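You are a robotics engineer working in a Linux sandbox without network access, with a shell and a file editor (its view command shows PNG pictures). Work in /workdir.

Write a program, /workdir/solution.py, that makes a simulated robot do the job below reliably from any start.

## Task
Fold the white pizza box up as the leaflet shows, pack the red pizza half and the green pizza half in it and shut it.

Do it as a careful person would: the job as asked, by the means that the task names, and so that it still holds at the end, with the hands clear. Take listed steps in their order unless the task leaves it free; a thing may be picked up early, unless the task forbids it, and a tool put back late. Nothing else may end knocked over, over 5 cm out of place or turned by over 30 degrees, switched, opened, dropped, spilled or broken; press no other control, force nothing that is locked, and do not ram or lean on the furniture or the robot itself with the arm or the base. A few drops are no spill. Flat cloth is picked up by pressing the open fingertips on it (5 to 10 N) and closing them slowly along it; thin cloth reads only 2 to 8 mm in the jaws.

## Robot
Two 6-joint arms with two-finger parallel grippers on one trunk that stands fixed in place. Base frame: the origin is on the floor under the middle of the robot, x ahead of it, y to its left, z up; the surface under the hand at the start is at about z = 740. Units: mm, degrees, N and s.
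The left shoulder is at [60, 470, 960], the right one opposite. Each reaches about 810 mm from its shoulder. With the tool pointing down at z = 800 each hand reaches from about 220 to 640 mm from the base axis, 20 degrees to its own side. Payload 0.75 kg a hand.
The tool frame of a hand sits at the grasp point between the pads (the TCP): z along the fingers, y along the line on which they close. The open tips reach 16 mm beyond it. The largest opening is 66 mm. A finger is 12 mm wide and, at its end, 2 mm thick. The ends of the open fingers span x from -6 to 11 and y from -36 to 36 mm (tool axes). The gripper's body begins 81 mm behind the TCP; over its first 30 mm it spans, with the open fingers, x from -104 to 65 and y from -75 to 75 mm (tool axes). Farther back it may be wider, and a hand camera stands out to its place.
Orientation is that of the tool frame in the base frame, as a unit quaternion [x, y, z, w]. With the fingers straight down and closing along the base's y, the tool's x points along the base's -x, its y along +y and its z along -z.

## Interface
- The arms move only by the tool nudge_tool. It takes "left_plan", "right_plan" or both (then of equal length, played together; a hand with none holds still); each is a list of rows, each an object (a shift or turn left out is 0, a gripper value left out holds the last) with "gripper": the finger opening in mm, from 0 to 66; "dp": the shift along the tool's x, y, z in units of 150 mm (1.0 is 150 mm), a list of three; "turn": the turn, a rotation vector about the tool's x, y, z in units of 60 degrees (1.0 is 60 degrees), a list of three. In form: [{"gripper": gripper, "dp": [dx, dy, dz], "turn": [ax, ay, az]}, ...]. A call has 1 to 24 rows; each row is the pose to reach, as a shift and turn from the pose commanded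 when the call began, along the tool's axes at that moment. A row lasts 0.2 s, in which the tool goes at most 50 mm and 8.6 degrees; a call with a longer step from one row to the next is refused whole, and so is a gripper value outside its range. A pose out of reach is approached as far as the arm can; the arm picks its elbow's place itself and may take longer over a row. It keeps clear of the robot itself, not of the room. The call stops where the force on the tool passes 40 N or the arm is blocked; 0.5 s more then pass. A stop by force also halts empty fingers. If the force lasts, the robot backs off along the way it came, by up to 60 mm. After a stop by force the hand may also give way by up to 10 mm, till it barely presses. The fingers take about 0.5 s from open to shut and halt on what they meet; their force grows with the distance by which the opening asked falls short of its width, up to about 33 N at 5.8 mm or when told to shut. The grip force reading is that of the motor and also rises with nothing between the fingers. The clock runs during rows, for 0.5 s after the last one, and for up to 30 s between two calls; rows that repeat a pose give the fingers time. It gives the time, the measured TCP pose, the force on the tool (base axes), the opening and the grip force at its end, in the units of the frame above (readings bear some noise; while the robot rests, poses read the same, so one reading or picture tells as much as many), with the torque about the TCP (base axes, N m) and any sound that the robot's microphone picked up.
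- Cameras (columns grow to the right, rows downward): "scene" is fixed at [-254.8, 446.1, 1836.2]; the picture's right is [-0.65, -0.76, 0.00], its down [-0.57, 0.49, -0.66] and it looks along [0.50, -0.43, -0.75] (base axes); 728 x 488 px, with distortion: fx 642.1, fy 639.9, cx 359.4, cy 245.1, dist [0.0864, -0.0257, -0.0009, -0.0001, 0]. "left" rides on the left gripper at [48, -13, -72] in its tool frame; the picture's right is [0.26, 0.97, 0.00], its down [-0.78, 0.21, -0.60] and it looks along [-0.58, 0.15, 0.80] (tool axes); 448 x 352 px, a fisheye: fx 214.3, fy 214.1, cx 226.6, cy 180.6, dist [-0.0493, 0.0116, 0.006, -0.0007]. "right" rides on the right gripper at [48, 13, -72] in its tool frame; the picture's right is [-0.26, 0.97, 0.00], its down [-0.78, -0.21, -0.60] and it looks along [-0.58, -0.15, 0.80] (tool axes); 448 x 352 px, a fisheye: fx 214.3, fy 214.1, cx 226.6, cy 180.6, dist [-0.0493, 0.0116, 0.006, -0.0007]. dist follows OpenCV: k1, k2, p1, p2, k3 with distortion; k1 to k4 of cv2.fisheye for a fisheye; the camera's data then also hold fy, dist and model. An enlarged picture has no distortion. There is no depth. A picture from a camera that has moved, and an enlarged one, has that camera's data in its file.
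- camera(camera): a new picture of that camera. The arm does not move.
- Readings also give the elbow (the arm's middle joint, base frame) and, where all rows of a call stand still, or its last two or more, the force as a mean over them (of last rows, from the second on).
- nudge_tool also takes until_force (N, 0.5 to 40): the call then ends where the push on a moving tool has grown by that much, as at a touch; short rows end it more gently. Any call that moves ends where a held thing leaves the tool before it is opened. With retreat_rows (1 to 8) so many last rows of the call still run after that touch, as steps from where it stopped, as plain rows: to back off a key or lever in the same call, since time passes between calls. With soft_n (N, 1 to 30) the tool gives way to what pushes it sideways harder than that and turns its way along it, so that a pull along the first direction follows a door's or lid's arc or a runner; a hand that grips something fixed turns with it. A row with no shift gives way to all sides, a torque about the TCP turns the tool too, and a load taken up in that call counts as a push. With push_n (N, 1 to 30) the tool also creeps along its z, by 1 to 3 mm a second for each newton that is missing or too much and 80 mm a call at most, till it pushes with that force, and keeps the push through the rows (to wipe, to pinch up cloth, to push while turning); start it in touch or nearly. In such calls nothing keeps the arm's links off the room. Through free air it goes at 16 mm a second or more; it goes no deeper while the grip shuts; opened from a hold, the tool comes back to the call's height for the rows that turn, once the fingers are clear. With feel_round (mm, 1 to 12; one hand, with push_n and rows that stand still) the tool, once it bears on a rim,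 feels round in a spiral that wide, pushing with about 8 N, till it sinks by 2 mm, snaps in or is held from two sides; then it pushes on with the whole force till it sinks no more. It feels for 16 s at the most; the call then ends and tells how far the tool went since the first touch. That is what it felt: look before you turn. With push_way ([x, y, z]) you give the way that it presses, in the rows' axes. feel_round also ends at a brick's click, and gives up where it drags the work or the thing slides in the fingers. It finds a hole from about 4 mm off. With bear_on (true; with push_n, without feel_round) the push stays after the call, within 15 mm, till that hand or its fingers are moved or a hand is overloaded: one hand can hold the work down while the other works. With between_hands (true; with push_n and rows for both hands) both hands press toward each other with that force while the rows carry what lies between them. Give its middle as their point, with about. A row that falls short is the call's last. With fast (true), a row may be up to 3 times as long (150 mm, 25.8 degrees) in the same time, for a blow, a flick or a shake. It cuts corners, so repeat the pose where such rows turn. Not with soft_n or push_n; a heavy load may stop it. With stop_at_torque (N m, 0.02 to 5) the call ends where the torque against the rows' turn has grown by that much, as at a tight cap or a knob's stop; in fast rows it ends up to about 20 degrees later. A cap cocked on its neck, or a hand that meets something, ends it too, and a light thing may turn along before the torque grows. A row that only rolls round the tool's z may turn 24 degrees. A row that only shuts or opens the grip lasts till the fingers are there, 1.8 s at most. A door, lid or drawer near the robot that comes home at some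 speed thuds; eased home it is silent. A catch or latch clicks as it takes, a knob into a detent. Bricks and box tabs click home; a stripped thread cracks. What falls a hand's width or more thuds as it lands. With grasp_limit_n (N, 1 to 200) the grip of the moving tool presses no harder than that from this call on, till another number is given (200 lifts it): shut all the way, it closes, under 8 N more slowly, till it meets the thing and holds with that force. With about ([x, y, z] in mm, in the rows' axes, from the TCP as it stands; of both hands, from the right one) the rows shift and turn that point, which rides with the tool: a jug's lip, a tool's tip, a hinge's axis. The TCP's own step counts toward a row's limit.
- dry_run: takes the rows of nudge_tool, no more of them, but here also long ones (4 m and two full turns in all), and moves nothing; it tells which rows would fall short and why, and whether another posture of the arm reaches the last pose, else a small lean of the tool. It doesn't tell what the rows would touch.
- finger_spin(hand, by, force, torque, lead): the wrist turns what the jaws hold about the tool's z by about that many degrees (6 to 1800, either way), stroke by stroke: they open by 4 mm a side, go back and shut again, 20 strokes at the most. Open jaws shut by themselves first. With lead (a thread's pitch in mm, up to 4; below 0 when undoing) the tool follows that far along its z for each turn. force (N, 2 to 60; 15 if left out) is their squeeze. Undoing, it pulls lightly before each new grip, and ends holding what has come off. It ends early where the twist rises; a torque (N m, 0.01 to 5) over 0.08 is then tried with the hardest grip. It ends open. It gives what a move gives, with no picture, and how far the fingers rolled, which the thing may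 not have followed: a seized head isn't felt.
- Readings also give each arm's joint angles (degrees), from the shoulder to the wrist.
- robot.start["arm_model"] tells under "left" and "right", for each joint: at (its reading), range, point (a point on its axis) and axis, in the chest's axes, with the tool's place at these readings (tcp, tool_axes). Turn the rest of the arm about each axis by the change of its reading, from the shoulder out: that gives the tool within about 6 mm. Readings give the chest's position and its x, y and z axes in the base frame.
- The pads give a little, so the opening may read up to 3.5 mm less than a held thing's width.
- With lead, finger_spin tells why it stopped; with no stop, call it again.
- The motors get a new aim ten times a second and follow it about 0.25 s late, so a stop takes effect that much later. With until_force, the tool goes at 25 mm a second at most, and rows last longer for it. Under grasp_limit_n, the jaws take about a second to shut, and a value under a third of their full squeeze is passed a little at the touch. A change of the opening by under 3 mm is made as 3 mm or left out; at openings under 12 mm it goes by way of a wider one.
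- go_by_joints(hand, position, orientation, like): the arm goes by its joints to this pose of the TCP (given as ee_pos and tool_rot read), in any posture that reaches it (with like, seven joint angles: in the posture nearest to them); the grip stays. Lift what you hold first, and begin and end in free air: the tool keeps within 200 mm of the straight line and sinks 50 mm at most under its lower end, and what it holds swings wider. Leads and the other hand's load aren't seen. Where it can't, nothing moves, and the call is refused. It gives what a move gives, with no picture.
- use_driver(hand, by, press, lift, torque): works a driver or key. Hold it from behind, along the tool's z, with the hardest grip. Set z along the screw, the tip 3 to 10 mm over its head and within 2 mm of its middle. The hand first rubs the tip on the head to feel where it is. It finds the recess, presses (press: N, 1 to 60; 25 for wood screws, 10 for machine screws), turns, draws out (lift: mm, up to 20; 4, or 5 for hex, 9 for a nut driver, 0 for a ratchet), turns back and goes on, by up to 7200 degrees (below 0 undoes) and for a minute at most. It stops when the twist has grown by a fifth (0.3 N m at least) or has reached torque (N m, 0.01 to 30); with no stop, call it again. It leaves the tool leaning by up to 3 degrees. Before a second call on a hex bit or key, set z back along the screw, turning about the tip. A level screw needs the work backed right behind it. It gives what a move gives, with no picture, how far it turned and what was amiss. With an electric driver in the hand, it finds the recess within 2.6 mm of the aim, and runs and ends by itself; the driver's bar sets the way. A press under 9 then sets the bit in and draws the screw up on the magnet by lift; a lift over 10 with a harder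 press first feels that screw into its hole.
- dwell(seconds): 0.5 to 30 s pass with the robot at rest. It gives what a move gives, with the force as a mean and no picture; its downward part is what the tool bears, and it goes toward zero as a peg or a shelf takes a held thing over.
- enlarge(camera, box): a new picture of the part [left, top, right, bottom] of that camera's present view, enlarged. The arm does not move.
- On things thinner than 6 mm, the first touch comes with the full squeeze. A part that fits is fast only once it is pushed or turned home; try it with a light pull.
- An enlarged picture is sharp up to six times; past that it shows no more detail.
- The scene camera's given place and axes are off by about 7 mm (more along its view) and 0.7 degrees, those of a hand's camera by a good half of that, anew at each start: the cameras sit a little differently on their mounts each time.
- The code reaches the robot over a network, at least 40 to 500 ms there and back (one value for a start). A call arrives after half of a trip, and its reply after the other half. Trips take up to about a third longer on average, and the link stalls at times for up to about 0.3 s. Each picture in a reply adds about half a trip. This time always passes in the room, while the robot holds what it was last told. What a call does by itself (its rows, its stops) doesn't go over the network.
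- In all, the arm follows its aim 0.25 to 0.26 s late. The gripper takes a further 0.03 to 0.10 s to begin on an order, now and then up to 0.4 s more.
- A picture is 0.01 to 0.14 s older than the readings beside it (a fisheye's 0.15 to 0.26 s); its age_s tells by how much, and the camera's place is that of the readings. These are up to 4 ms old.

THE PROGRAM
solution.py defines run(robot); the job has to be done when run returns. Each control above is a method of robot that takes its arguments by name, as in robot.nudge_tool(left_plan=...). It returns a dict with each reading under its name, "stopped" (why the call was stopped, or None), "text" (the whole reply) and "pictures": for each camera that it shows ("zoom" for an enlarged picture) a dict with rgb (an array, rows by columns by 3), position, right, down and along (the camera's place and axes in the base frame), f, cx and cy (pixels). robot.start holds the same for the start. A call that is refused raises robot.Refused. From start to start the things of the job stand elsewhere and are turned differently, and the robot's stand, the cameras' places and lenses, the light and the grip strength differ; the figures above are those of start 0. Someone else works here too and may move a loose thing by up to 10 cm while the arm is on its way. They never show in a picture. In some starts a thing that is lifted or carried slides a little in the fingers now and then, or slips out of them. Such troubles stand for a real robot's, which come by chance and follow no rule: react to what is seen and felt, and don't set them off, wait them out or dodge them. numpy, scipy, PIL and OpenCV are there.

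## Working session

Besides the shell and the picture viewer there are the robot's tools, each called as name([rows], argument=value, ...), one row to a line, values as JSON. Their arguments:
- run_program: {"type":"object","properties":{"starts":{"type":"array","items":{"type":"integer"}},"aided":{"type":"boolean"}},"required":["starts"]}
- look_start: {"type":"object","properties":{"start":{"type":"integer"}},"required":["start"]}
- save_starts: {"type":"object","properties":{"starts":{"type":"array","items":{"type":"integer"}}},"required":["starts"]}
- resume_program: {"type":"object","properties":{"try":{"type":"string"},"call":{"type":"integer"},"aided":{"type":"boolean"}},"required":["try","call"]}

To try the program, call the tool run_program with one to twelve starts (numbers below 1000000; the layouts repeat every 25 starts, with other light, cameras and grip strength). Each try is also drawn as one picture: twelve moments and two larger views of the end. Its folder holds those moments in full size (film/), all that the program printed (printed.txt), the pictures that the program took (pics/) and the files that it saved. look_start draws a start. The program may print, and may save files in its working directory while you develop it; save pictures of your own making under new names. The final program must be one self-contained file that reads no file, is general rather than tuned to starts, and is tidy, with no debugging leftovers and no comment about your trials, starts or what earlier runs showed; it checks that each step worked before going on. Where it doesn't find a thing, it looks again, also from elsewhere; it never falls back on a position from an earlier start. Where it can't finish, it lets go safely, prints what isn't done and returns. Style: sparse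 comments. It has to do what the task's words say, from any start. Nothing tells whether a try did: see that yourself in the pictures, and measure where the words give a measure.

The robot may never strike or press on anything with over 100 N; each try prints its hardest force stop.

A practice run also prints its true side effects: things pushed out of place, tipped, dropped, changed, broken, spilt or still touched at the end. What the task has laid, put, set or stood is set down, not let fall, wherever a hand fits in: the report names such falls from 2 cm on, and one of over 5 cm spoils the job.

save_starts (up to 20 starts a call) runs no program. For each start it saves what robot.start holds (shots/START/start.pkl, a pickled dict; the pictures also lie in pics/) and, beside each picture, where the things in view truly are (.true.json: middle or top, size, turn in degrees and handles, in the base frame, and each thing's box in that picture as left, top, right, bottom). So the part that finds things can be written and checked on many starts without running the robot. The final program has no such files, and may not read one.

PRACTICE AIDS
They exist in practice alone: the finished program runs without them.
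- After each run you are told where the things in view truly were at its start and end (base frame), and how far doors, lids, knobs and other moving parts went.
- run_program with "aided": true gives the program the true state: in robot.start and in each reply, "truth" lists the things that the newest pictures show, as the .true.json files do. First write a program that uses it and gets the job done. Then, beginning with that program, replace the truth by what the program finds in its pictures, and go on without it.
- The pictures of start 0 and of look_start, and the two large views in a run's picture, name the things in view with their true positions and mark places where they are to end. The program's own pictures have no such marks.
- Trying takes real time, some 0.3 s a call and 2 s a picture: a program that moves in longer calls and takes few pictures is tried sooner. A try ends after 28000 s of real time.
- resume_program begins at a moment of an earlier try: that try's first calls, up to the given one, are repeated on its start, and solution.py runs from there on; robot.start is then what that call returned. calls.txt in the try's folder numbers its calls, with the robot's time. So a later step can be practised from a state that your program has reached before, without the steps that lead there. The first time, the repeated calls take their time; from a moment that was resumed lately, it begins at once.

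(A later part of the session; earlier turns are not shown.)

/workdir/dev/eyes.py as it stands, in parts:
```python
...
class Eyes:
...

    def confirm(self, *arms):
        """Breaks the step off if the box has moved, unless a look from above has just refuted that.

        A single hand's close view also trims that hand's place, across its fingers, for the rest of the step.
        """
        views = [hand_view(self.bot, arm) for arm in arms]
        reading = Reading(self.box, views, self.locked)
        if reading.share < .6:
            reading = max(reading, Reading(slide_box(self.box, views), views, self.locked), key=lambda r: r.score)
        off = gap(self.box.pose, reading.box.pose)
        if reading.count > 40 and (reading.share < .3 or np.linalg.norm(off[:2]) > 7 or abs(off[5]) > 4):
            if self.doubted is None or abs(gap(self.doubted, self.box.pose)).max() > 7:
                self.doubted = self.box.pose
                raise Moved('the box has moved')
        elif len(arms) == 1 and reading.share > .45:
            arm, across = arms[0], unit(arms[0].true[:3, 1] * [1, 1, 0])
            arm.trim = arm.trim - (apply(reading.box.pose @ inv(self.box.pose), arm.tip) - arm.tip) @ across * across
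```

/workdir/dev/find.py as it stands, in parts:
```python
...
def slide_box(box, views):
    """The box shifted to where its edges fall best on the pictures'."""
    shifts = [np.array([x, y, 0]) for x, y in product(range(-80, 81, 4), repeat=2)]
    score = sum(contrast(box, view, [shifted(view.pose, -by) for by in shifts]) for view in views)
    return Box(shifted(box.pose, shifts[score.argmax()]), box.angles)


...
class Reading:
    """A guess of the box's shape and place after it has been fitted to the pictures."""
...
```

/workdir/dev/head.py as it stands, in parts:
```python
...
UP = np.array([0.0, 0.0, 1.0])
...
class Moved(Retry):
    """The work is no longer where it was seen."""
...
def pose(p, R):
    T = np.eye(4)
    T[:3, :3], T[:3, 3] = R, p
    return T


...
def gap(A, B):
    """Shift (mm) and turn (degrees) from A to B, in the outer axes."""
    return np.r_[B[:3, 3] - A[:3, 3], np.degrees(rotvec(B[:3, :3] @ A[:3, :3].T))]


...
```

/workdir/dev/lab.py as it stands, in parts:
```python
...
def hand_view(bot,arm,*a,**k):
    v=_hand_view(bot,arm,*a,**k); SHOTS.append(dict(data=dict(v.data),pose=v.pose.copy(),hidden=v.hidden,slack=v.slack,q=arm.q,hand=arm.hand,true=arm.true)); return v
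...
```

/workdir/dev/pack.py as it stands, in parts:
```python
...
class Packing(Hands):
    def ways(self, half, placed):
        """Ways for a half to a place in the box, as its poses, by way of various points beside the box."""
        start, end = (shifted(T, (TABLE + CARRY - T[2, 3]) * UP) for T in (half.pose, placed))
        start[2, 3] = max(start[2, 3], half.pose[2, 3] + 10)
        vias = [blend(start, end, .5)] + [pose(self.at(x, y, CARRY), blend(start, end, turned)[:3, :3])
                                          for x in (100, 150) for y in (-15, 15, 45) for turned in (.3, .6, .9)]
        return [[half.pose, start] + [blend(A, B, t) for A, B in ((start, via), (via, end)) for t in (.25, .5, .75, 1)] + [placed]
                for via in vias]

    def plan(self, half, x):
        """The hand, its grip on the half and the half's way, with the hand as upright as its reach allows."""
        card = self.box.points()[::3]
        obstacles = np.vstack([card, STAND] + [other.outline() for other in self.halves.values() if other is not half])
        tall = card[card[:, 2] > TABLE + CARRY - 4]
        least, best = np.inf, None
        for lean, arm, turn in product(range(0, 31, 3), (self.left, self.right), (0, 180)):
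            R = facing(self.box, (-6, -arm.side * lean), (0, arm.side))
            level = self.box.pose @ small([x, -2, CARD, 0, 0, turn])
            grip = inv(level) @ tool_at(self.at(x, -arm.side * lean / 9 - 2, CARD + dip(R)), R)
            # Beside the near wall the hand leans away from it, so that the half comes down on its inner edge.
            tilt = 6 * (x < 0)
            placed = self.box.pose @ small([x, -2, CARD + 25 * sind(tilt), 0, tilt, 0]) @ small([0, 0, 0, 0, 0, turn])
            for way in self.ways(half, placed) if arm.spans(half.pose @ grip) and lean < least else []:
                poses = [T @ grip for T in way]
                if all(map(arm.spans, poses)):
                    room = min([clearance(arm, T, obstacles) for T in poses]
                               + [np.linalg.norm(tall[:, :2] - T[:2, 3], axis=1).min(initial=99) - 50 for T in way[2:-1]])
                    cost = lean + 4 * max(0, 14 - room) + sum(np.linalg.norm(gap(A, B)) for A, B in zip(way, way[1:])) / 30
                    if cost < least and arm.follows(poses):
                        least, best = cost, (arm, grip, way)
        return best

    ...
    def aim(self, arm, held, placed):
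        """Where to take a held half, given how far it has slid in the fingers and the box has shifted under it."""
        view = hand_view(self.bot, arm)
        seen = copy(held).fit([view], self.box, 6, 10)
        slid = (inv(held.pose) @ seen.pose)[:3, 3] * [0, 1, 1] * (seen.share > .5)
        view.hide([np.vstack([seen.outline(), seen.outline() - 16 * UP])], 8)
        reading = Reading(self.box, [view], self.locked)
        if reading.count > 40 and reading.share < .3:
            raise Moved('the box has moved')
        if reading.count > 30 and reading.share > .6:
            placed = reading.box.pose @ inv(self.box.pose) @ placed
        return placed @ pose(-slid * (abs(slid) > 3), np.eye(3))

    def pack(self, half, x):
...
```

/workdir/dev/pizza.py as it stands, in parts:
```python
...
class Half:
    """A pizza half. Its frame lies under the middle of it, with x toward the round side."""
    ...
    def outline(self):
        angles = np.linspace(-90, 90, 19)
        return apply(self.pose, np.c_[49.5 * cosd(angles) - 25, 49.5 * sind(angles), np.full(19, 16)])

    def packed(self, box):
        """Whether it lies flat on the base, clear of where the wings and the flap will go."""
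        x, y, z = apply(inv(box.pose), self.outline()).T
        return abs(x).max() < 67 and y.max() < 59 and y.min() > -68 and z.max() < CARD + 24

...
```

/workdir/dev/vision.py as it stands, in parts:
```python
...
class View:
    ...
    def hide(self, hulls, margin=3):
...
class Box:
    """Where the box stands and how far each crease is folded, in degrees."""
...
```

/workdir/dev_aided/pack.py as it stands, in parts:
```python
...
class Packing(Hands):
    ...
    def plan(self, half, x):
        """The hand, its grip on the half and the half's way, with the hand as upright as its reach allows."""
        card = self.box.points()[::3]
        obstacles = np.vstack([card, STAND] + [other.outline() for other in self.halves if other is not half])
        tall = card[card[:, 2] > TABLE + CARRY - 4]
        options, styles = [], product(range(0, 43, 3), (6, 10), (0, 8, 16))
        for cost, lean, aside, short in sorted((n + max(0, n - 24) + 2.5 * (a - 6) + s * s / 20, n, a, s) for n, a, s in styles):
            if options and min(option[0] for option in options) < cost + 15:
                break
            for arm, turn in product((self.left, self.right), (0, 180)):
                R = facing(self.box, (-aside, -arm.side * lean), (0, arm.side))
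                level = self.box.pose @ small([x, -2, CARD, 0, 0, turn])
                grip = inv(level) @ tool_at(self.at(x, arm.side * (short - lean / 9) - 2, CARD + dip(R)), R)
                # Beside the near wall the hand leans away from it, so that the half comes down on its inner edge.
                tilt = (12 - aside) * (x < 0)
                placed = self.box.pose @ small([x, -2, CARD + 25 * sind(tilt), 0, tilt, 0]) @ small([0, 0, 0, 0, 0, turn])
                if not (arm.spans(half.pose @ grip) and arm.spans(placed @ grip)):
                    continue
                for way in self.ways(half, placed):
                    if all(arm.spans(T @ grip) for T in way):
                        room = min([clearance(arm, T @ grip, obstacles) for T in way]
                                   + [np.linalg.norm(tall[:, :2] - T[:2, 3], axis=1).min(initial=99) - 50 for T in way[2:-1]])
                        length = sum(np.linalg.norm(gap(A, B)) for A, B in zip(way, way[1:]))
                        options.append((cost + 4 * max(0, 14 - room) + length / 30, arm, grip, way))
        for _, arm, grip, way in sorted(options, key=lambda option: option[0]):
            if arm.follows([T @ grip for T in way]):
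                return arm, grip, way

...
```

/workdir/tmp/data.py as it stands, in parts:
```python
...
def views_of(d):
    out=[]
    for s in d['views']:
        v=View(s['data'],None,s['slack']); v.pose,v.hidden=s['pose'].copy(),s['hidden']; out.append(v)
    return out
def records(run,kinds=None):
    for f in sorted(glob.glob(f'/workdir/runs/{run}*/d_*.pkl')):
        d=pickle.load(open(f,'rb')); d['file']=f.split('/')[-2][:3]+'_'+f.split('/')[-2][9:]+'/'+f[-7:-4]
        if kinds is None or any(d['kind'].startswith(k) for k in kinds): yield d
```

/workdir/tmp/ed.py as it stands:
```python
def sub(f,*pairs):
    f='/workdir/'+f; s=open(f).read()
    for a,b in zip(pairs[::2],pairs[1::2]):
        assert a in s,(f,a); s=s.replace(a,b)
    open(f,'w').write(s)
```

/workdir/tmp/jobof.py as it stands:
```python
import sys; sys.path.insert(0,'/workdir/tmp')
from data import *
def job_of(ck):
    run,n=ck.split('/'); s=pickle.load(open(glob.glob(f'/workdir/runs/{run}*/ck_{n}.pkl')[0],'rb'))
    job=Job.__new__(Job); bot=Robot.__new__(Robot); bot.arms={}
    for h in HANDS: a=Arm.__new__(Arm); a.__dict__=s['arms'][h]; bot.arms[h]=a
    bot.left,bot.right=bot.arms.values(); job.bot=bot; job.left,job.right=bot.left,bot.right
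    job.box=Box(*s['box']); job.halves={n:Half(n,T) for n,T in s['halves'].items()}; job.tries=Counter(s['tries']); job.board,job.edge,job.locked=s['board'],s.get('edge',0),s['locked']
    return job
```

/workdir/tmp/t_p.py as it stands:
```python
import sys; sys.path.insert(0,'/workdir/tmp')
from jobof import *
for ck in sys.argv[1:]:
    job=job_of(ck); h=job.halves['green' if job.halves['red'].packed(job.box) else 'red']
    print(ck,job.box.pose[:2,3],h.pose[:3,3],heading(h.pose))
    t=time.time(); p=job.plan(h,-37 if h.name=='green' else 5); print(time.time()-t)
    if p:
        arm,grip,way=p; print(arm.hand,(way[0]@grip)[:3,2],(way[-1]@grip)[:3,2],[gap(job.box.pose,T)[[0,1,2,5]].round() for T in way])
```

```bash
cd /workdir && python3 - <<'E'
import sys; sys.path.insert(0,'tmp')
from ed import sub
sub('dev/eyes.py','''    def confirm(self, *arms):''','''    def glance(self, views):
        """A reading of close pictures, which show only a part of the box."""
        reading = Reading(self.box, views, self.locked)
        if reading.share < .6:
            return max(reading, Reading(slide_box(self.box, views), views, self.locked), key=lambda r: r.score)
        return reading

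    def confirm(self, *arms):''','''        views = [hand_view(self.bot, arm) for arm in arms]
        reading = Reading(self.box, views, self.locked)
        if reading.share < .6:
            reading = max(reading, Reading(slide_box(self.box, views), views, self.locked), key=lambda r: r.score)
''','''        reading = self.glance([hand_view(self.bot, arm) for arm in arms])
''')
sub('dev/pack.py','''        reading = Reading(self.box, [view], self.locked)
        if reading.count > 40 and reading.share < .3:
            raise Moved('the box has moved')
        if reading.count > 30 and reading.share > .6:
''','''        reading = self.glance([view])
        close = abs(gap(self.box.pose, reading.box.pose)).max() < 25
        if reading.count > 40 and (reading.share < .3 or reading.share > .6 and not close):
            raise Moved('the box has moved')
        if reading.count > 30 and reading.share > .6 and close:
''',"for turned in (.3, .6, .9)]","for turned in (.3, .6, .8, 1)]",
'''                    cost = lean + 4 * max(0, 14 - room) + sum(np.linalg.norm(gap(A, B)) for A, B in zip(way, way[1:])) / 30
''','''                    length = sum(np.linalg.norm(gap(A, B)) for A, B in zip(way, way[1:]))
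                    cost = lean + 4 * max(0, 14 - room) + length / 30 + abs(gap(way[5], placed)[5]) / 8
''')
sub('dev/pizza.py','''        """Whether it lies flat on the base, clear of where the wings and the flap will go."""''','''        """Whether it lies flat and lengthwise on the base, clear of where the wings and the flap will go."""''',
"return abs(x).max() < 67 and","return np.ptp(x) < 70 and abs(x).max() < 67 and")
E
cat > tmp/t_inhand.py <<'E'
import sys; sys.path.insert(0,'/workdir/tmp')
from jobof import *
job=job_of('081_start321/55')
for run in sys.argv[1:]:
  for d in records(run,['sight','aim']):
    s=d['views'][0]; box=job.box=Box(*d['before']['box'])
    if np.linalg.norm((s['true'][:3,3]-box.pose[:3,3])[:2])>70: continue
    v=views_of(d)[0]; n=d['kind'].split()[1]
    h=Half(n,d['halves'][n]); v.hide([np.vstack([h.outline(),h.outline()-16*UP])],8)
    x=job.glance([v])
    print(d['file'],d['kind'],s['hand'],'true',gap(box.pose,d['truth'][0])[[0,1,5]].round(),f'| {gap(box.pose,x.box.pose)[[0,1,5]].round()} {x.share:.2f} {x.count}')
E
OMP_NUM_THREADS=1 python3 tmp/t_inhand.py 083; OMP_NUM_THREADS=1 python3 tmp/t_p.py 081_start321/50 081_start321/55 081_start321/59 081_start314/63 081_start318/59 | sed 's/array//g'; ./mk; cat fake.py | head -80
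```

```text
083_321/055 sight red left true [ 3. -0. -1.] | [ 1. -0. -0.] 0.89 113
083_321/056 aim red left true [16. 10. -2.] | [16.  9. -1.] 0.88 88
083_321/064 sight red left true [ 2.  1. -0.] | [ 2. -0.  0.] 0.81 144
083_321/068 sight red left true [ 2.  1. -0.] | [ 2. -1.  0.] 0.87 135
083_321/069 aim red left true [-0. -1. -1.] | [ 0. -2. -0.] 0.89 103
083_321/076 aim green left true [ 1. -0. -0.] | [ 1.  1. -0.] 0.76 58
081_start321/50 [331.6  10.1] [600.9 156.9 747.2] 92.68777248401211
0.5392019748687744
left [ 0.2 -0.1 -1. ] [-0.1 -0.2 -1. ] [([269., 147.,   7.,  93.]), ([269., 147.,  57.,  93.]), ([227., 121.,  57.,  69.]), ([185.,  96.,  57.,  46.]), ([142.,  71.,  57.,  23.]), ([100.,  45.,  57.,   0.]), ([76., 33., 57.,  0.]), ([52., 22., 57.,  0.]), ([29., 10., 57.,  0.]), ([ 5., -2., 57.,  0.]), ([ 5., -2.,  3.,  0.])]
081_start321/55 [332.    9.4] [603.6  63.9 749.5] -87.51587141210193
0.17960095405578613
left [ 0.5 -0.1 -0.9] [-0.2 -0.5 -0.8] [([272.,  55.,  10., -88.]), ([272.,  55.,  57., -88.]), ([ 229.,   45.,   57., -111.]), ([ 186.,   35.,   57., -134.]), ([ 143.,   25.,   57., -157.]), ([ 100.,   15.,   57., -180.]), ([  66.,   11.,   57., -180.]), ([  31.,    7.,   57., -180.]), ([  -3.,    2.,   57., -180.]), ([ -37.,   -2.,   57., -180.]), ([-37.,  -2.,   6., 180.])]
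081_start321/59 [332.5   9.4] [481.8  97.3 742.3] -136.10350602758973
0.3569610118865967
left [-0.1 -0.1 -1. ] [-0.2 -0.  -1. ] [([ 149.,   88.,    2., -136.]), ([ 149.,   88.,   57., -136.]), ([ 137.,   77.,   57., -147.]), ([ 125.,   66.,   57., -158.]), ([ 112.,   56.,   57., -169.]), ([ 100.,   45.,   57., -180.]), ([  66.,   33.,   57., -180.]), ([  31.,   22.,   57., -180.]), ([  -3.,   10.,   57., -180.]), ([ -37.,   -2.,   57., -180.]), ([-37.,  -2.,   6., 180.])]
081_start314/63 [330.8   9.3] [534.3  20.5 748.1] -117.15425230624837
0.44657206535339355
left [ 0.2 -0.2 -0.9] [-0.2 -0.3 -0.9] [([ 203.,   11.,    8., -117.]), ([ 203.,   11.,   57., -117.]), ([ 178.,   12.,   57., -133.]), ([ 152.,   13.,   57., -148.]), ([ 126.,   14.,   57., -164.]), ([100.,  15.,  57., 180.]), ([ 66.,  11.,  57., 180.]), ([ 32.,   6.,  57., 180.]), ([ -3.,   2.,  57., 180.]), ([-37.,  -2.,  57., 180.]), ([-37.,  -2.,   6., 180.])]
081_start318/59 [331.8  10.6] [549.4 -15.2 747.2] -131.8826514063871
0.15419626235961914
left [ 0.3 -0.4 -0.9] [-0.2 -0.5 -0.8] [([ 218.,  -26.,    7., -132.]), ([ 218.,  -26.,   57., -132.]), ([ 188.,  -23.,   57., -144.]), ([ 159.,  -20.,   57., -156.]), ([ 129.,  -17.,   57., -168.]), ([100., -14.,  57., 180.]), ([ 66., -11.,  57., 180.]), ([ 32.,  -8.,  57., 180.]), ([ -3.,  -5.,  57., 180.]), ([-37.,  -2.,  57., 180.]), ([-37.,  -2.,   6., 180.])]
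"""Kinematic dry run: fake.py LAYOUT...  (reach and clearances, with ideal outcomes of each step)"""
import sys,types,traceback,pickle,glob,json
g={}; exec(compile(open('/workdir/solution.py').read(),'solution.py','exec'),g); globals().update(g)
def where():
    return '<'.join(f'{f.name}:{f.lineno}' for f in traceback.extract_stack()[::-1] if f.filename=='solution.py' and f.name not in('reach','work','move','play','step','do'))[:60]
PAIRS={}
def fplay(self,rows,grip,options):
    worst=(99,); notes=set(); job=JOB[0]
    for a,w in grip.items(): a.width=49 if 'grasp_limit_n' in options and w==0 else w
    n=max(map(len,rows.values())); near=(99,)
    try: aims={a:self.aims(a,rows[a]) for a in rows}
    except Retry: aims={a:[T for T,_ in rows[a]] for a in rows}
    for k in range(n):
        for a in rows:
            T,push=rows[a][k]; q,miss=a.joints_for(T,a.q); a.q=q; a.read=a.forward(q)[0]; a.aim=aims[a][k]; a.goal,a.push=T,push
            if miss>3 and not any('MISS' in s for s in notes): notes.add(f'{a.hand} MISS q={q.round()}')
            if q[4]<13: notes.add(f'{a.hand} q5<{(q[4]//4+1)*4:.0f}')
            if q[2]<27: notes.add(f'{a.hand} stretched')
            if abs(q[5])>165 or abs(q[3])>165: notes.add(f'{a.hand} roll limit')
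            if q[4]>120: notes.add(f'{a.hand} pitch limit')
            if k%3==0 or k==n-1:
                worst=min(worst,surround(T,a.width,a.side,job.box if job.now not in('lid','back','place') else None))
                for i,h in enumerate(hand_parts(a.width,a.side)):
                    for name,o in OBST.items():
                        if not(name in('red','green','board') and job.now in('red','green','aside') and i<2): worst=min(worst,(hull_gap(apply(T,h),o)+(5 if i<2 else 0),PARTS[i],name))
        if k%3==0 or k==n-1:
            hl,hr=self.left.parts(),self.right.parts()
            worst=min(worst,min((hull_gap(x,y),(PARTS+['up','fore'])[i],(PARTS+['up','fore'])[j]) for i,x in enumerate(hl) for j,y in enumerate(hr)))
            near=min(near,near,*[(hull_gap(apply(a.aim,h),PLATFORM),PARTS[i],'platform',k,n) for a in rows for i,h in enumerate(hand_parts(a.width,a.side))])
    if near[0]<9: notes.add('aim %.0f %s-%s row %d/%d'%near)
    if worst[0]<8: notes.add('gap %.0f %s-%s'%worst)
    if notes: print('  **',where(),*notes)
Robot.play=fplay
def fswing(self,arm,T):
    arm.q,miss=arm.joints_for(T,posture(arm,T)); arm.goal=T; arm.read=arm.aim=arm.forward(arm.q)[0]
    if miss>3: print('  ** swing miss',where())
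Robot.swing=fswing
Robot.call=lambda self,name,**k:dict(text='',stopped=None,clock=0)
Job.confirm=lambda *a:None
Job.sight=lambda job,arm,half,*a:half.pose
_scoop=Job.lift_edge
def scoop(*a):
    _scoop(*a); return True
Job.lift_edge=scoop
class Stop(Exception): pass
g['hand_view']=lambda *a,**k:None; g['fit_mount']=lambda *a:None
def look(job,worked=()):
    x,y,_=job.at({'L':10,'R':-65}.get(worked[0][-1] if worked else '',-40),-45,0); job.pictures(np.clip(x,280,420),np.clip(y,-140,140),215)
def step(job,name,action,expected,worked):
    job.now=name; job.tries[name]+=1
    if VERBOSE: print(name)
    if job.tries[name]>9: raise Failed(name)
    try: action()
    except Retry as e: print('  retry',name,e)
    if job.holder: job.release()
    job.box=expected.copy()
    if name=='sideL' and not action.args[1]: job.box.angles.update(sideL=78,fearL=0,bearL=0)
    elif name=='top': job.locked=LOCKED
    elif name in('red','green') and FETCH: action.args[0].pose=FETCH.pop()
    elif name in('red','green'): action.args[0].pose=job.box.pose@small([action.args[1],-2,3,0,0,0]); OBST.pop(name)
    elif name=='aside': action.args[0].pose=job.box.pose@small([35,-2,3,0,0,0])
    look(job,worked)
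    if name in('back','red','aside'): job.pictures(min(job.board-40,480),-20,240,38)
Job.step=step
_plan=Job.plan
def plan(job,half,x):
    import time; t=time.time(); p=_plan(job,half,x)
    if not p: return
    arm,grip,way=p
    if VERBOSE or PACK: print('   plan',half.name,arm.hand,'lean %.0f'%np.degrees(np.arccos(-grip[2,2])),)
    return p
Job.plan=plan
FETCH=[]; _nearer=Job.plan_nearer
def nearer(job,half):
    arm,grip,way=p=_nearer(job,half); FETCH.append(way[-1])
    print('   plan FETCH',half.name,arm.hand,'lean %.0f'%np.degrees(np.arccos(-grip[2,2])),'side %.0f'%np.degrees(np.arcsin(abs(grip[2,1]))),'twist %.0f'%np.degrees(np.arctan(abs(grip[1,1]/grip[0,1]))),'x up %.2f'%grip[2,0]); return p
Job.plan_nearer=nearer
VERBOSE='-v' in sys.argv; PACK='pack' in sys.argv
for i in [a for a in sys.argv[1:] if a.isdigit()]:
    print('layout',i)
```

```bash
cd /workdir && sed -i 's/^Job.sight=lambda job,arm,half,\*a:half.pose/&\nJob.aim=lambda job,arm,held,placed:placed/' fake.py && (OMP_NUM_THREADS=1 python3 fake.py $(seq 0 12) pack > tmp/a.txt 2>&1 &); OMP_NUM_THREADS=1 timeout 550 python3 fake.py $(seq 13 24) pack > tmp/b.txt 2>&1; sleep 20; cat tmp/a.txt tmp/b.txt | sed -E 's/ +plan / /; s/ (side|twist|x up) [-0-9.]+//g' | tr '\n' ' ' | sed 's/layout/\n/g' | cut -c1-420
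```

```text
 0  FETCH red right lean 38  red right lean 22  green right lean 13 
 1  red left lean 16  FETCH green left lean 44  green left lean 25 
 2  red right lean 8  green right lean 25 
 3  red left lean 11  FETCH green left lean 38  green left lean 22 
 4  FETCH red left lean 44  red left lean 22  FETCH green right lean 40  green right lean 25 
 5  FETCH red left lean 46  red left lean 22  green right lean 27 
 6  red right lean 11  green right lean 19 
 7  red right lean 8  green right lean 22 
 8  FETCH red right lean 44  red right lean 27  green right lean 19 
 9  red left lean 19  FETCH green right lean 40  green right lean 22 
 10  red right lean 22  FETCH green right lean 44  green right lean 25 
 11  red left lean 19  green right lean 22 
 12  red left lean 11  FETCH green left lean 42  green left lean 22 
 13  red left lean 6  green left lean 13 
 14  red left lean 8  green left lean 30 
 15  red left lean 13  green left lean 30 
 16  red left lean 13  FETCH green right lean 40  green right lean 22 
 17  red left lean 6  green left lean 22 
 18  red left lean 13  FETCH green left lean 40  green left lean 22 
 19  red left lean 19  green right lean 11 
 20  red left lean 19  green right lean 16 
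 21  red left lean 13  FETCH green left lean 38  green left lean 19 
 22  red left lean 6  green left lean 30 
 23  red left lean 25  FETCH green right lean 42  green right lean 22 
 24  red left lean 13  FETCH green left lean 40  green left lean 25 
```

run_program(starts=[415,416,410,405,409,411,417,422,424], aided=true)

```text
start 415: the program ran to its end; ended at 1185 s after 701 calls; force stops 0; side effects: none; picture: runs/084_start415/film.png
truly, at the start (base frame, mm): white pizza box middle [343.0, 12.0, 741.0], turned 167.0 degrees; red pizza half middle [564.0, 89.0, 756.0], turned 81.0 degrees; white pizza box inside top [343.0, 11.0, 743.0], turned 167.0 degrees; green pizza half middle [550.0, 0.0, 756.0], turned -99.0 degrees; white pizza box lid middle [304.0, -162.0, 741.0], turned to -0.0 degrees (shut 90.0, open 0.0); white pizza box back wall middle [323.0, -77.0, 741.0], turned to -0.0 degrees (shut 90.0, open 0.0); white pizza box left lid wing middle [390.0, -184.0, 741.0], turned to 0.0 degrees (shut 90.0, open 0.0); white pizza box left back ear middle [420.0, -98.0, 741.0], turned to 0.0 degrees (shut 90.0, open 0.0); white pizza box right lid wing middle [217.0, -145.0, 741.0], turned to 0.0 degrees (shut 90.0, open 0.0); white pizza box lid flap middle [286.0, -242.0, 741.0], turned to 0.0 degrees (shut 90.0, open 0.0); white pizza box right back ear middle [227.0, -55.0, 741.0], turned to 0.0 degrees (shut 90.0, open 0.0); white pizza box right front ear middle [268.0, 126.0, 741.0], turned to -0.0 degrees (shut 90.0, open 0.0); white pizza box inner wall middle [375.0, 152.0, 741.0], turned to 0.0 degrees (shut 90.0, open 0.0); white pizza box wall top middle [369.0, 127.0, 741.0], turned to -0.0 degrees (shut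 90.0, open 0.0); white pizza box front wall middle [364.0, 102.0, 741.0], turned to -0.0 degrees (shut 90.0, open 0.0); white pizza box left side middle [440.0, -10.0, 741.0], turned to -0.0 degrees (shut 90.0, open 0.0)
truly, at the end (base frame, mm): white pizza box middle [331.0, 9.0, 741.0], turned 180.0 degrees; white pizza box inside top [331.0, 7.0, 743.0], turned 180.0 degrees; white pizza box wall top middle [331.0, 75.0, 787.0], turned to 88.2 degrees (shut 90.0, open 0.0); white pizza box right front ear middle [283.0, 75.0, 764.0], turned to 89.6 degrees (shut 90.0, open 0.0); white pizza box front wall middle [331.0, 78.0, 764.0], turned to 89.4 degrees (shut 90.0, open 0.0); white pizza box inner wall middle [331.0, 71.0, 765.0], turned to 90.9 degrees (shut 90.0, open 0.0); white pizza box lid middle [331.0, 2.0, 783.0], turned to 95.5 degrees (shut 90.0, open 0.0); white pizza box lid flap middle [331.0, 67.0, 762.0], turned to 84.0 degrees (shut 90.0, open 0.0); white pizza box right lid wing middle [259.0, 4.0, 766.0], turned to 91.4 degrees (shut 90.0, open 0.0); white pizza box right side middle [254.0, 9.0, 764.0], turned to 89.7 degrees (shut 90.0, open 0.0); white pizza box right back ear middle [280.0, -57.0, 764.0], turned to 89.6 degrees (shut 90.0, open 0.0); white pizza box back wall middle [331.0, -61.0, 764.0], turned to 87.4 degrees (shut 90.0, open 0.0); white pizza box left side middle [407.0, 9.0, 764.0], turned to 91.5 degrees (shut 90.0, open 0.0); parasol canopy middle [348.0, -385.0, 760.0], turned -90.0 degrees; toy serving board middle [556.0, 33.0, 744.0], turned -98.0 degrees; parasol pole middle [493.0, -410.0, 806.0], turned -90.0 degrees
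truly, parts that move: white pizza box lid turns from 90 (shut) to 0 (open) degrees: -0 at the start, -0.1 to 95.5 on the way, 95.5 at the end; white pizza box back wall turns from 90 (shut) to 0 (open) degrees: -0 at the start, -0.7 to 90.6 on the way, 87.4 at the end; white pizza box left lid wing turns from 90 (shut) to 0 (open) degrees: 0 at the start, 0 to 168 on the way, 97.3 at the end; white pizza box left back ear turns from 90 (shut) to 0 (open) degrees: 0 at the start, -75.8 to 154.3 on the way, 89.5 at the end; white pizza box right lid wing turns from 90 (shut) to 0 (open) degrees: 0 at the start, 0 to 155.4 on the way, 91.4 at the end; white pizza box lid flap turns from 90 (shut) to 0 (open) degrees: 0 at the start, 0 to 103.9 on the way, 84 at the end; white pizza box right back ear turns from 90 (shut) to 0 (open) degrees: 0 at the start, -68.5 to 155.4 on the way, 89.6 at the end; white pizza box right front ear turns from 90 (shut) to 0 (open) degrees: -0 at the start, -68.5 to 156.2 on the way, 89.6 at the end
first [-8.  2. -1.] gauge [2. 3. 1.] box 345 15 -12 near 370 edge 172 board 488 (488)
5 place  ; 8 sideL =77 ; 10 place  ; 13 sideR =93 fearR=-37 bearR=-38 ; 15 place  ; 18 bearR =92 ; 21 fearR =91 ; 23 place  ; 26 sideL =94 fearL=-42 bearL=-41 ; 29 bearL sideL=87 =91 ; 32 fearL =91 ; 36 front =90 top=90 inner=90 sideR=90 c2  !top:81>90 inner:98>90; 38 top =90 c2 ; 40 place  ; 43 wingL =98 ; 45 place  ;    stop 474 turn_up:1244<fold_panel:1253<fold_wing:1575 row 7 (right hand): the held thing left the tool; the c
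48 wingR =82 [ 5.  2. -1.] ; 51 wingR =92 ; 54 flap =55 ; 57 back =41 lid=7 ; 59 place  ; 62 red  [ 6. -4. -1.] ; 64 aside  [36. -4. -0.] ; 67 green  [35. -4. -0.] [-34.  -5. 179.] ; 70 lid back=88 =96 flap=84 wingL=90  !wingL:97>90; The box is folded, packed and shut.

start 416: the program ran to its end; ended at 1202 s after 736 calls; force stops 0; side effects: none; picture: runs/084_start416/film.png
truly, at the start (base frame, mm): white pizza box middle [335.0, 128.0, 741.0], turned -171.0 degrees; red pizza half middle [557.0, 82.0, 756.0], turned 89.0 degrees; white pizza box inside top [335.0, 126.0, 743.0], turned -171.0 degrees; green pizza half middle [555.0, -8.0, 756.0], turned -91.0 degrees; white pizza box lid middle [362.0, -49.0, 741.0], turned to -0.0 degrees (shut 90.0, open 0.0); white pizza box right lid wing middle [275.0, -65.0, 741.0], turned to 0.0 degrees (shut 90.0, open 0.0); white pizza box lid flap middle [375.0, -130.0, 741.0], turned to 0.0 degrees (shut 90.0, open 0.0); white pizza box back wall middle [349.0, 37.0, 741.0], turned to -0.0 degrees (shut 90.0, open 0.0); white pizza box left lid wing middle [450.0, -38.0, 741.0], turned to 0.0 degrees (shut 90.0, open 0.0); white pizza box left front ear middle [419.0, 236.0, 741.0], turned to -0.0 degrees (shut 90.0, open 0.0); white pizza box inner wall middle [314.0, 269.0, 741.0], turned to 0.0 degrees (shut 90.0, open 0.0); white pizza box wall top middle [317.0, 244.0, 741.0], turned to -0.0 degrees (shut 90.0, open 0.0); white pizza box right back ear middle [251.0, 22.0, 741.0], turned to 0.0 degrees (shut 90.0, open 0.0); white pizza box front wall middle [321.0, 218.0, 741.0], turned to -0.0 degrees (shut 90.0, open 0.0); white pizza box left back ear middle [447.0, 52.0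, 741.0], turned to 0.0 degrees (shut 90.0, open 0.0); white pizza box left side middle [433.0, 143.0, 741.0], turned to -0.0 degrees (shut 90.0, open 0.0)
truly, at the end (base frame, mm): white pizza box middle [331.0, 8.0, 741.0], turned 179.0 degrees; white pizza box inside top [331.0, 6.0, 743.0], turned 179.0 degrees; white pizza box wall top middle [332.0, 74.0, 787.0], turned to 88.3 degrees (shut 90.0, open 0.0); white pizza box right front ear middle [284.0, 75.0, 764.0], turned to 89.6 degrees (shut 90.0, open 0.0); white pizza box front wall middle [332.0, 77.0, 764.0], turned to 89.3 degrees (shut 90.0, open 0.0); white pizza box lid middle [330.0, 1.0, 783.0], turned to 95.3 degrees (shut 90.0, open 0.0); white pizza box inner wall middle [332.0, 70.0, 764.0], turned to 90.8 degrees (shut 90.0, open 0.0); white pizza box lid flap middle [332.0, 66.0, 762.0], turned to 84.3 degrees (shut 90.0, open 0.0); white pizza box right lid wing middle [258.0, 5.0, 766.0], turned to 90.1 degrees (shut 90.0, open 0.0); white pizza box right side middle [254.0, 10.0, 764.0], turned to 89.7 degrees (shut 90.0, open 0.0); white pizza box back wall middle [329.0, -62.0, 764.0], turned to 87.4 degrees (shut 90.0, open 0.0); white pizza box left side middle [406.0, 6.0, 764.0], turned to 91.5 degrees (shut 90.0, open 0.0); parasol canopy middle [348.0, -385.0, 760.0], turned -90.0 degrees; toy serving board middle [556.0, 41.0, 744.0], turned -92.0 degrees; parasol pole middle [493.0, -410.0, 806.0], turned -90.0 degrees; peg strip middle [493.0, -410.0, 748.0], turned 90.0 degrees
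truly, parts that move: white pizza box lid turns from 90 (shut) to 0 (open) degrees: -0 at the start, -0.2 to 95.3 on the way, 95.3 at the end; white pizza box right lid wing turns from 90 (shut) to 0 (open) degrees: 0 at the start, 0 to 153.1 on the way, 90.1 at the end; white pizza box lid flap turns from 90 (shut) to 0 (open) degrees: 0 at the start, 0 to 113.4 on the way, 84.3 at the end; white pizza box back wall turns from 90 (shut) to 0 (open) degrees: -0 at the start, -0.8 to 90.6 on the way, 87.4 at the end; white pizza box left lid wing turns from 90 (shut) to 0 (open) degrees: 0 at the start, 0 to 150.8 on the way, 88.1 at the end; white pizza box left front ear turns from 90 (shut) to 0 (open) degrees: -0 at the start, -74.6 to 154.3 on the way, 89.6 at the end; white pizza box inner wall turns from 90 (shut) to 0 (open) degrees: 0 at the start, 0 to 109.3 on the way, 90.8 at the end; white pizza box wall top turns from 90 (shut) to 0 (open) degrees: -0 at the start, -0 to 98.2 on the way, 88.3 at the end
first [17. -7. -2.] gauge [1. 0. 0.] box 335 128 9 near 378 edge 164 board 496 (498)
5 place  [ 4. 10.  1.] ; 8 sideL =78 ; 10 place  ; 13 sideR =93 fearR=-34 bearR=-35 ; 16 bearR =94 ; 19 fearR =93 ; 21 place  ; 24 sideL =94 fearL=-41 bearL=-41 ; 27 bearL =91 ; 30 fearL =90 ;    stop 335 fold_front:1544 row 3 (left hand): the held thing left the tool; the co
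   stop 337 fold_front:1550 row 4 (left hand): the held thing left the tool; the co
34 front =90 top=90 inner=90 sideR=90 c2  !top:81>90 inner:98>90; 36 top =90 c2 ; 38 place  ; 41 wingL =89 ; 43 place  ; 46 wingR =88 ; 49 wingR =91 ; 52 flap =57 ; 55 back =41 lid=4  ![-3.9  2.1  0.3]; 57 place  ; 60 red  [ 6. -2.  0.] ; 62 aside  [39. -2. -1.]  ![-4.   1.9  0.6]; 64 green  [37. -2. -0.] [189. -15. -65.] ; 67 green  [38. -2.  0.] [-38.   1.   0.] ; 70 lid back=87 =96 flap=84 ; The box is folded, packed and shut.

start 410: the program ran to its end; ended at 1076 s after 679 calls; force stops 0; side effects: none; picture: runs/084_start410/film.png
truly, at the start (base frame, mm): white pizza box middle [440.0, -41.0, 741.0], turned -168.0 degrees; red pizza half middle [654.0, -171.0, 756.0], turned -86.0 degrees; white pizza box inside top [441.0, -43.0, 743.0], turned -168.0 degrees; green pizza half middle [648.0, -81.0, 756.0], turned 94.0 degrees; white pizza box inner wall middle [410.0, 99.0, 741.0], turned to 0.0 degrees (shut 90.0, open 0.0); white pizza box wall top middle [416.0, 74.0, 741.0], turned to -0.0 degrees (shut 90.0, open 0.0); white pizza box front wall middle [421.0, 49.0, 741.0], turned to -0.0 degrees (shut 90.0, open 0.0); white pizza box right front ear middle [324.0, 30.0, 741.0], turned to -0.0 degrees (shut 90.0, open 0.0); white pizza box left front ear middle [517.0, 72.0, 741.0], turned to -0.0 degrees (shut 90.0, open 0.0); white pizza box right side middle [343.0, -62.0, 741.0], turned to -0.0 degrees (shut 90.0, open 0.0); white pizza box left side middle [537.0, -20.0, 741.0], turned to -0.0 degrees (shut 90.0, open 0.0); white pizza box right lid wing middle [392.0, -237.0, 741.0], turned to 0.0 degrees (shut 90.0, open 0.0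); white pizza box right back ear middle [363.0, -151.0, 741.0], turned to 0.0 degrees (shut 90.0, open 0.0); white pizza box back wall middle [460.0, -131.0, 741.0], turned to -0.0 degrees (shut 90.0, open 0.0); white pizza box lid middle [478.0, -215.0, 741.0], turned to -0.0 degrees (shut 90.0, open 0.0); white pizza box lid flap middle [495.0, -295.0, 741.0], turned to 0.0 degrees (shut 90.0, open 0.0)
truly, at the end (base frame, mm): white pizza box middle [333.0, 8.0, 741.0], turned 180.0 degrees; white pizza box inside top [333.0, 6.0, 743.0], turned 180.0 degrees; white pizza box wall top middle [334.0, 74.0, 787.0], turned to 89.8 degrees (shut 90.0, open 0.0); white pizza box right front ear middle [286.0, 74.0, 764.0], turned to 89.6 degrees (shut 90.0, open 0.0); white pizza box front wall middle [334.0, 77.0, 764.0], turned to 89.4 degrees (shut 90.0, open 0.0); white pizza box lid middle [333.0, 1.0, 783.0], turned to 95.5 degrees (shut 90.0, open 0.0); white pizza box inner wall middle [334.0, 70.0, 764.0], turned to 89.3 degrees (shut 90.0, open 0.0); white pizza box lid flap middle [334.0, 66.0, 762.0], turned to 84.1 degrees (shut 90.0, open 0.0); white pizza box right lid wing middle [262.0, 3.0, 766.0], turned to 92.4 degrees (shut 90.0, open 0.0); white pizza box right side middle [257.0, 9.0, 764.0], turned to 89.7 degrees (shut 90.0, open 0.0); white pizza box back wall middle [333.0, -62.0, 764.0], turned to 87.5 degrees (shut 90.0, open 0.0); white pizza box left side middle [409.0, 7.0, 764.0], turned to 91.6 degrees (shut 90.0, open 0.0); toy serving board middle [649.0, -114.0, 744.0], turned 94.0 degrees
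truly, parts that move: white pizza box inner wall turns from 90 (shut) to 0 (open) degrees: 0 at the start, 0 to 109.2 on the way, 89.3 at the end; white pizza box wall top turns from 90 (shut) to 0 (open) degrees: -0 at the start, -0 to 98.7 on the way, 89.8 at the end; white pizza box front wall turns from 90 (shut) to 0 (open) degrees: -0 at the start, -0 to 90.4 on the way, 89.4 at the end; white pizza box right front ear turns from 90 (shut) to 0 (open) degrees: -0 at the start, -66.5 to 158.9 on the way, 89.6 at the end; white pizza box left front ear turns from 90 (shut) to 0 (open) degrees: -0 at the start, -74.8 to 156.1 on the way, 89.6 at the end; white pizza box right side turns from 90 (shut) to 0 (open) degrees: -0 at the start, -0 to 157 on the way, 89.7 at the end; white pizza box left side turns from 90 (shut) to 0 (open) degrees: -0 at the start, -0 to 159.5 on the way, 91.6 at the end; white pizza box right lid wing turns from 90 (shut) to 0 (open) degrees: 0 at the start, 0 to 156.1 on the way, 92.4 at the end
first [  3. -16.  -0.] gauge [-0.  4.  1.] box 440 -38 13 near 367 edge 248 board 584 (587)
5 place  [ 8. -8.  3.] ; 7 place  ; 10 sideL =94 fearL=-41 bearL=-41 ; 12 place  ; 15 sideR =93 fearR=-35 bearR=-37 ; 18 bearR =93 ; 21 fearR sideR=82 =92 ; 23 place  ; 26 bearL =91 ; 29 fearL =91 ;    stop 312 fold_front:1550 row 3 (left hand): the held thing left the tool; the co
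33 front =90 top=90 inner=90 c2  !top:81>90 inner:98>90; 35 top =90 c2 ; 37 place  ; 40 wingL =99 ;    stop 420 turn_up:1244<fold_panel:1253<fold_wing:1575 row 6 (right hand): the held thing left the tool; the c
43 wingR =86 ; 46 wingR =92 ; 49 flap =52 ; 52 back =41 lid=6 ; 54 place  ; 57 red  [ 6. -3. -2.] ; 59 aside  [36. -3.  0.] ; 61 green  [36. -3.  0.] [284. -84. 120.] ; 64 green  [36. -3.  0.] [ -36.    0. -180.] ; 67 lid back=87 =97 flap=84 wingL=90  !wingL:99>90; The box is folded, packed and shut.

start 405: the program ran to its end; ended at 1168 s after 722 calls; force stops 0; side effects: none; picture: runs/084_start405/film.png
truly, at the start (base frame, mm): white pizza box middle [385.0, -11.0, 741.0], turned -175.0 degrees; red pizza half middle [587.0, 28.0, 756.0], turned 97.0 degrees; white pizza box inside top [386.0, -13.0, 743.0], turned -175.0 degrees; green pizza half middle [598.0, -61.0, 756.0], turned -83.0 degrees; white pizza box wall top middle [376.0, 106.0, 741.0], turned to -0.0 degrees (shut 90.0, open 0.0); white pizza box inner wall middle [374.0, 132.0, 741.0], turned to 0.0 degrees (shut 90.0, open 0.0); white pizza box front wall middle [378.0, 81.0, 741.0], turned to -0.0 degrees (shut 90.0, open 0.0); white pizza box right front ear middle [279.0, 75.0, 741.0], turned to -0.0 degrees (shut 90.0, open 0.0); white pizza box right side middle [287.0, -19.0, 741.0], turned to -0.0 degrees (shut 90.0, open 0.0); white pizza box left front ear middle [477.0, 91.0, 741.0], turned to -0.0 degrees (shut 90.0, open 0.0); white pizza box lid middle [400.0, -189.0, 741.0], turned to -0.0 degrees (shut 90.0, open 0.0); white pizza box right lid wing middle [311.0, -198.0, 741.0], turned to 0.0 degrees (shut 90.0, open 0.0); white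 pizza box lid flap middle [406.0, -270.0, 741.0], turned to 0.0 degrees (shut 90.0, open 0.0); white pizza box left side middle [484.0, -3.0, 741.0], turned to -0.0 degrees (shut 90.0, open 0.0); white pizza box back wall middle [393.0, -102.0, 741.0], turned to -0.0 degrees (shut 90.0, open 0.0); white pizza box right back ear middle [294.0, -110.0, 741.0], turned to 0.0 degrees (shut 90.0, open 0.0)
truly, at the end (base frame, mm): white pizza box inside top [327.0, 5.0, 743.0], turned 179.0 degrees; white pizza box wall top middle [329.0, 73.0, 787.0], turned to 89.6 degrees (shut 90.0, open 0.0); white pizza box front wall middle [329.0, 76.0, 764.0], turned to 89.4 degrees (shut 90.0, open 0.0); white pizza box inner wall middle [329.0, 69.0, 764.0], turned to 89.6 degrees (shut 90.0, open 0.0); white pizza box lid middle [327.0, 0.0, 783.0], turned to 95.5 degrees (shut 90.0, open 0.0); white pizza box lid flap middle [329.0, 65.0, 762.0], turned to 84.0 degrees (shut 90.0, open 0.0); white pizza box right lid wing middle [255.0, 4.0, 766.0], turned to 89.5 degrees (shut 90.0, open 0.0); white pizza box right side middle [252.0, 9.0, 764.0], turned to 91.4 degrees (shut 90.0, open 0.0); white pizza box back wall middle [326.0, -63.0, 764.0], turned to 87.4 degrees (shut 90.0, open 0.0); white pizza box left side middle [403.0, 5.0, 764.0], turned to 91.7 degrees (shut 90.0, open 0.0); toy serving board middle [592.0, -17.0, 744.0], turned -82.0 degrees; parasol canopy middle [398.0, -535.0, 760.0], turned -90.0 degrees
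truly, parts that move: white pizza box wall top turns from 90 (shut) to 0 (open) degrees: -0 at the start, -0.2 to 99.2 on the way, 89.6 at the end; white pizza box inner wall turns from 90 (shut) to 0 (open) degrees: 0 at the start, -0.1 to 109.5 on the way, 89.6 at the end; white pizza box front wall turns from 90 (shut) to 0 (open) degrees: -0 at the start, -0 to 90.6 on the way, 89.4 at the end; white pizza box right front ear turns from 90 (shut) to 0 (open) degrees: -0 at the start, -66.8 to 157.2 on the way, 89.6 at the end; white pizza box right side turns from 90 (shut) to 0 (open) degrees: -0 at the start, -0 to 157.1 on the way, 91.4 at the end; white pizza box left front ear turns from 90 (shut) to 0 (open) degrees: -0 at the start, -72.7 to 154 on the way, 89.6 at the end; white pizza box lid turns from 90 (shut) to 0 (open) degrees: -0 at the start, -0.1 to 95.5 on the way, 95.5 at the end; white pizza box right lid wing turns from 90 (shut) to 0 (open) degrees: 0 at the start, 0 to 151.8 on the way, 89.5 at the end
first [-4.  1.  0.] gauge [3. 2. 0.] box 387 -9 5 near 374 edge 200 board 524 (526)
5 place  ; 8 sideL =93 fearL=-39 bearL=-40 ; 11 sideR =93 fearR=-36 bearR=-37 ; 13 place  ; 16 bearR sideR=87 =94 ; 19 fearR =91 ; 22 bearL =91 ; 25 fearL =90 ; 29 front =1 c0 ; front: the edge did not come up
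33 front =6 top=7 inner=6 c0  !front:2>6 top:18>7;    stop 353 fold_front:1544 row 3 (left hand): the held thing left the tool; the co
37 front =90 top=90 inner=90 c2  !top:81>90 inner:98>90; 39 top =90 c2 ; 41 place  ; 44 wingL =90  ![-3.1  1.1  0.1];    stop 463 turn_up:1244<fold_panel:1253<fold_wing:1575 row 6 (right hand): the held thing left the tool; the c
47 wingR =87 ;    stop 489 turn_up:1244<fold_panel:1253<fold_wing:1575 row 5 (right hand): the held thing left the tool; the c
50 wingR =90 ; 53 flap =53 ; 56 back =42 ; 58 place  ; 60 red  [226.  26.  70.] ; 63 red  [ 6. -3. -1.] ; 65 aside  [36. -3. -1.] ; 68 green  [-4. -0. -0.] [37. -3. -0.] [-35.   2.   0.] ; 71 lid back=87 =97 flap=84 ; The box is folded, packed and shut.

start 409: the program ran to its end; ended at 1076 s after 658 calls; force stops 0; side effects: none; picture: runs/084_start409/film.png
truly, at the start (base frame, mm): white pizza box middle [383.0, 38.0, 741.0], turned 174.0 degrees; red pizza half middle [574.0, 71.0, 756.0], turned 92.0 degrees; white pizza box inside top [383.0, 36.0, 743.0], turned 174.0 degrees; green pizza half middle [576.0, -19.0, 756.0], turned -88.0 degrees; white pizza box lid middle [364.0, -139.0, 741.0], turned to 0.0 degrees (shut 90.0, open 0.0); white pizza box right lid wing middle [275.0, -132.0, 741.0], turned to 0.0 degrees (shut 90.0, open 0.0); white pizza box back wall middle [373.0, -53.0, 741.0], turned to -0.0 degrees (shut 90.0, open 0.0); white pizza box right back ear middle [275.0, -42.0, 741.0], turned to 0.0 degrees (shut 90.0, open 0.0); white pizza box lid flap middle [355.0, -221.0, 741.0], turned to 0.0 degrees (shut 90.0, open 0.0); white pizza box left lid wing middle [452.0, -152.0, 741.0], turned to 0.0 degrees (shut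 90.0, open 0.0); white pizza box right front ear middle [295.0, 142.0, 741.0], turned to -0.0 degrees (shut 90.0, open 0.0); white pizza box left back ear middle [471.0, -63.0, 741.0], turned to 0.0 degrees (shut 90.0, open 0.0); white pizza box front wall middle [393.0, 129.0, 741.0], turned to -0.0 degrees (shut 90.0, open 0.0); white pizza box wall top middle [396.0, 155.0, 741.0], turned to -0.0 degrees (shut 90.0, open 0.0); white pizza box right side middle [284.0, 49.0, 741.0], turned to -0.0 degrees (shut 90.0, open 0.0); white pizza box inner wall middle [399.0, 180.0, 741.0], turned to 0.0 degrees (shut 90.0, open 0.0)
truly, at the end (base frame, mm): white pizza box middle [325.0, 12.0, 741.0], turned -180.0 degrees; white pizza box inside top [325.0, 10.0, 743.0], turned -180.0 degrees; white pizza box wall top middle [324.0, 78.0, 786.0], turned to 90.7 degrees (shut 90.0, open 0.0); white pizza box front wall middle [324.0, 81.0, 764.0], turned to 89.4 degrees (shut 90.0, open 0.0); white pizza box inner wall middle [324.0, 74.0, 764.0], turned to 88.4 degrees (shut 90.0, open 0.0); white pizza box lid middle [325.0, 5.0, 783.0], turned to 95.5 degrees (shut 90.0, open 0.0); white pizza box lid flap middle [324.0, 70.0, 762.0], turned to 84.0 degrees (shut 90.0, open 0.0); white pizza box right lid wing middle [254.0, 7.0, 766.0], turned to 95.0 degrees (shut 90.0, open 0.0); white pizza box right side middle [248.0, 12.0, 764.0], turned to 89.9 degrees (shut 90.0, open 0.0); white pizza box back wall middle [325.0, -58.0, 764.0], turned to 87.4 degrees (shut 90.0, open 0.0); white pizza box left lid wing middle [396.0, 7.0, 766.0], turned to 93.5 degrees (shut 90.0, open 0.0); white pizza box left side middle [400.0, 12.0, 764.0], turned to 91.6 degrees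 (shut 90.0, open 0.0); parasol canopy middle [398.0, -435.0, 760.0], turned -90.0 degrees; toy serving board middle [574.0, 29.0, 744.0], turned -89.0 degrees; parasol pole middle [543.0, -460.0, 806.0], turned -90.0 degrees
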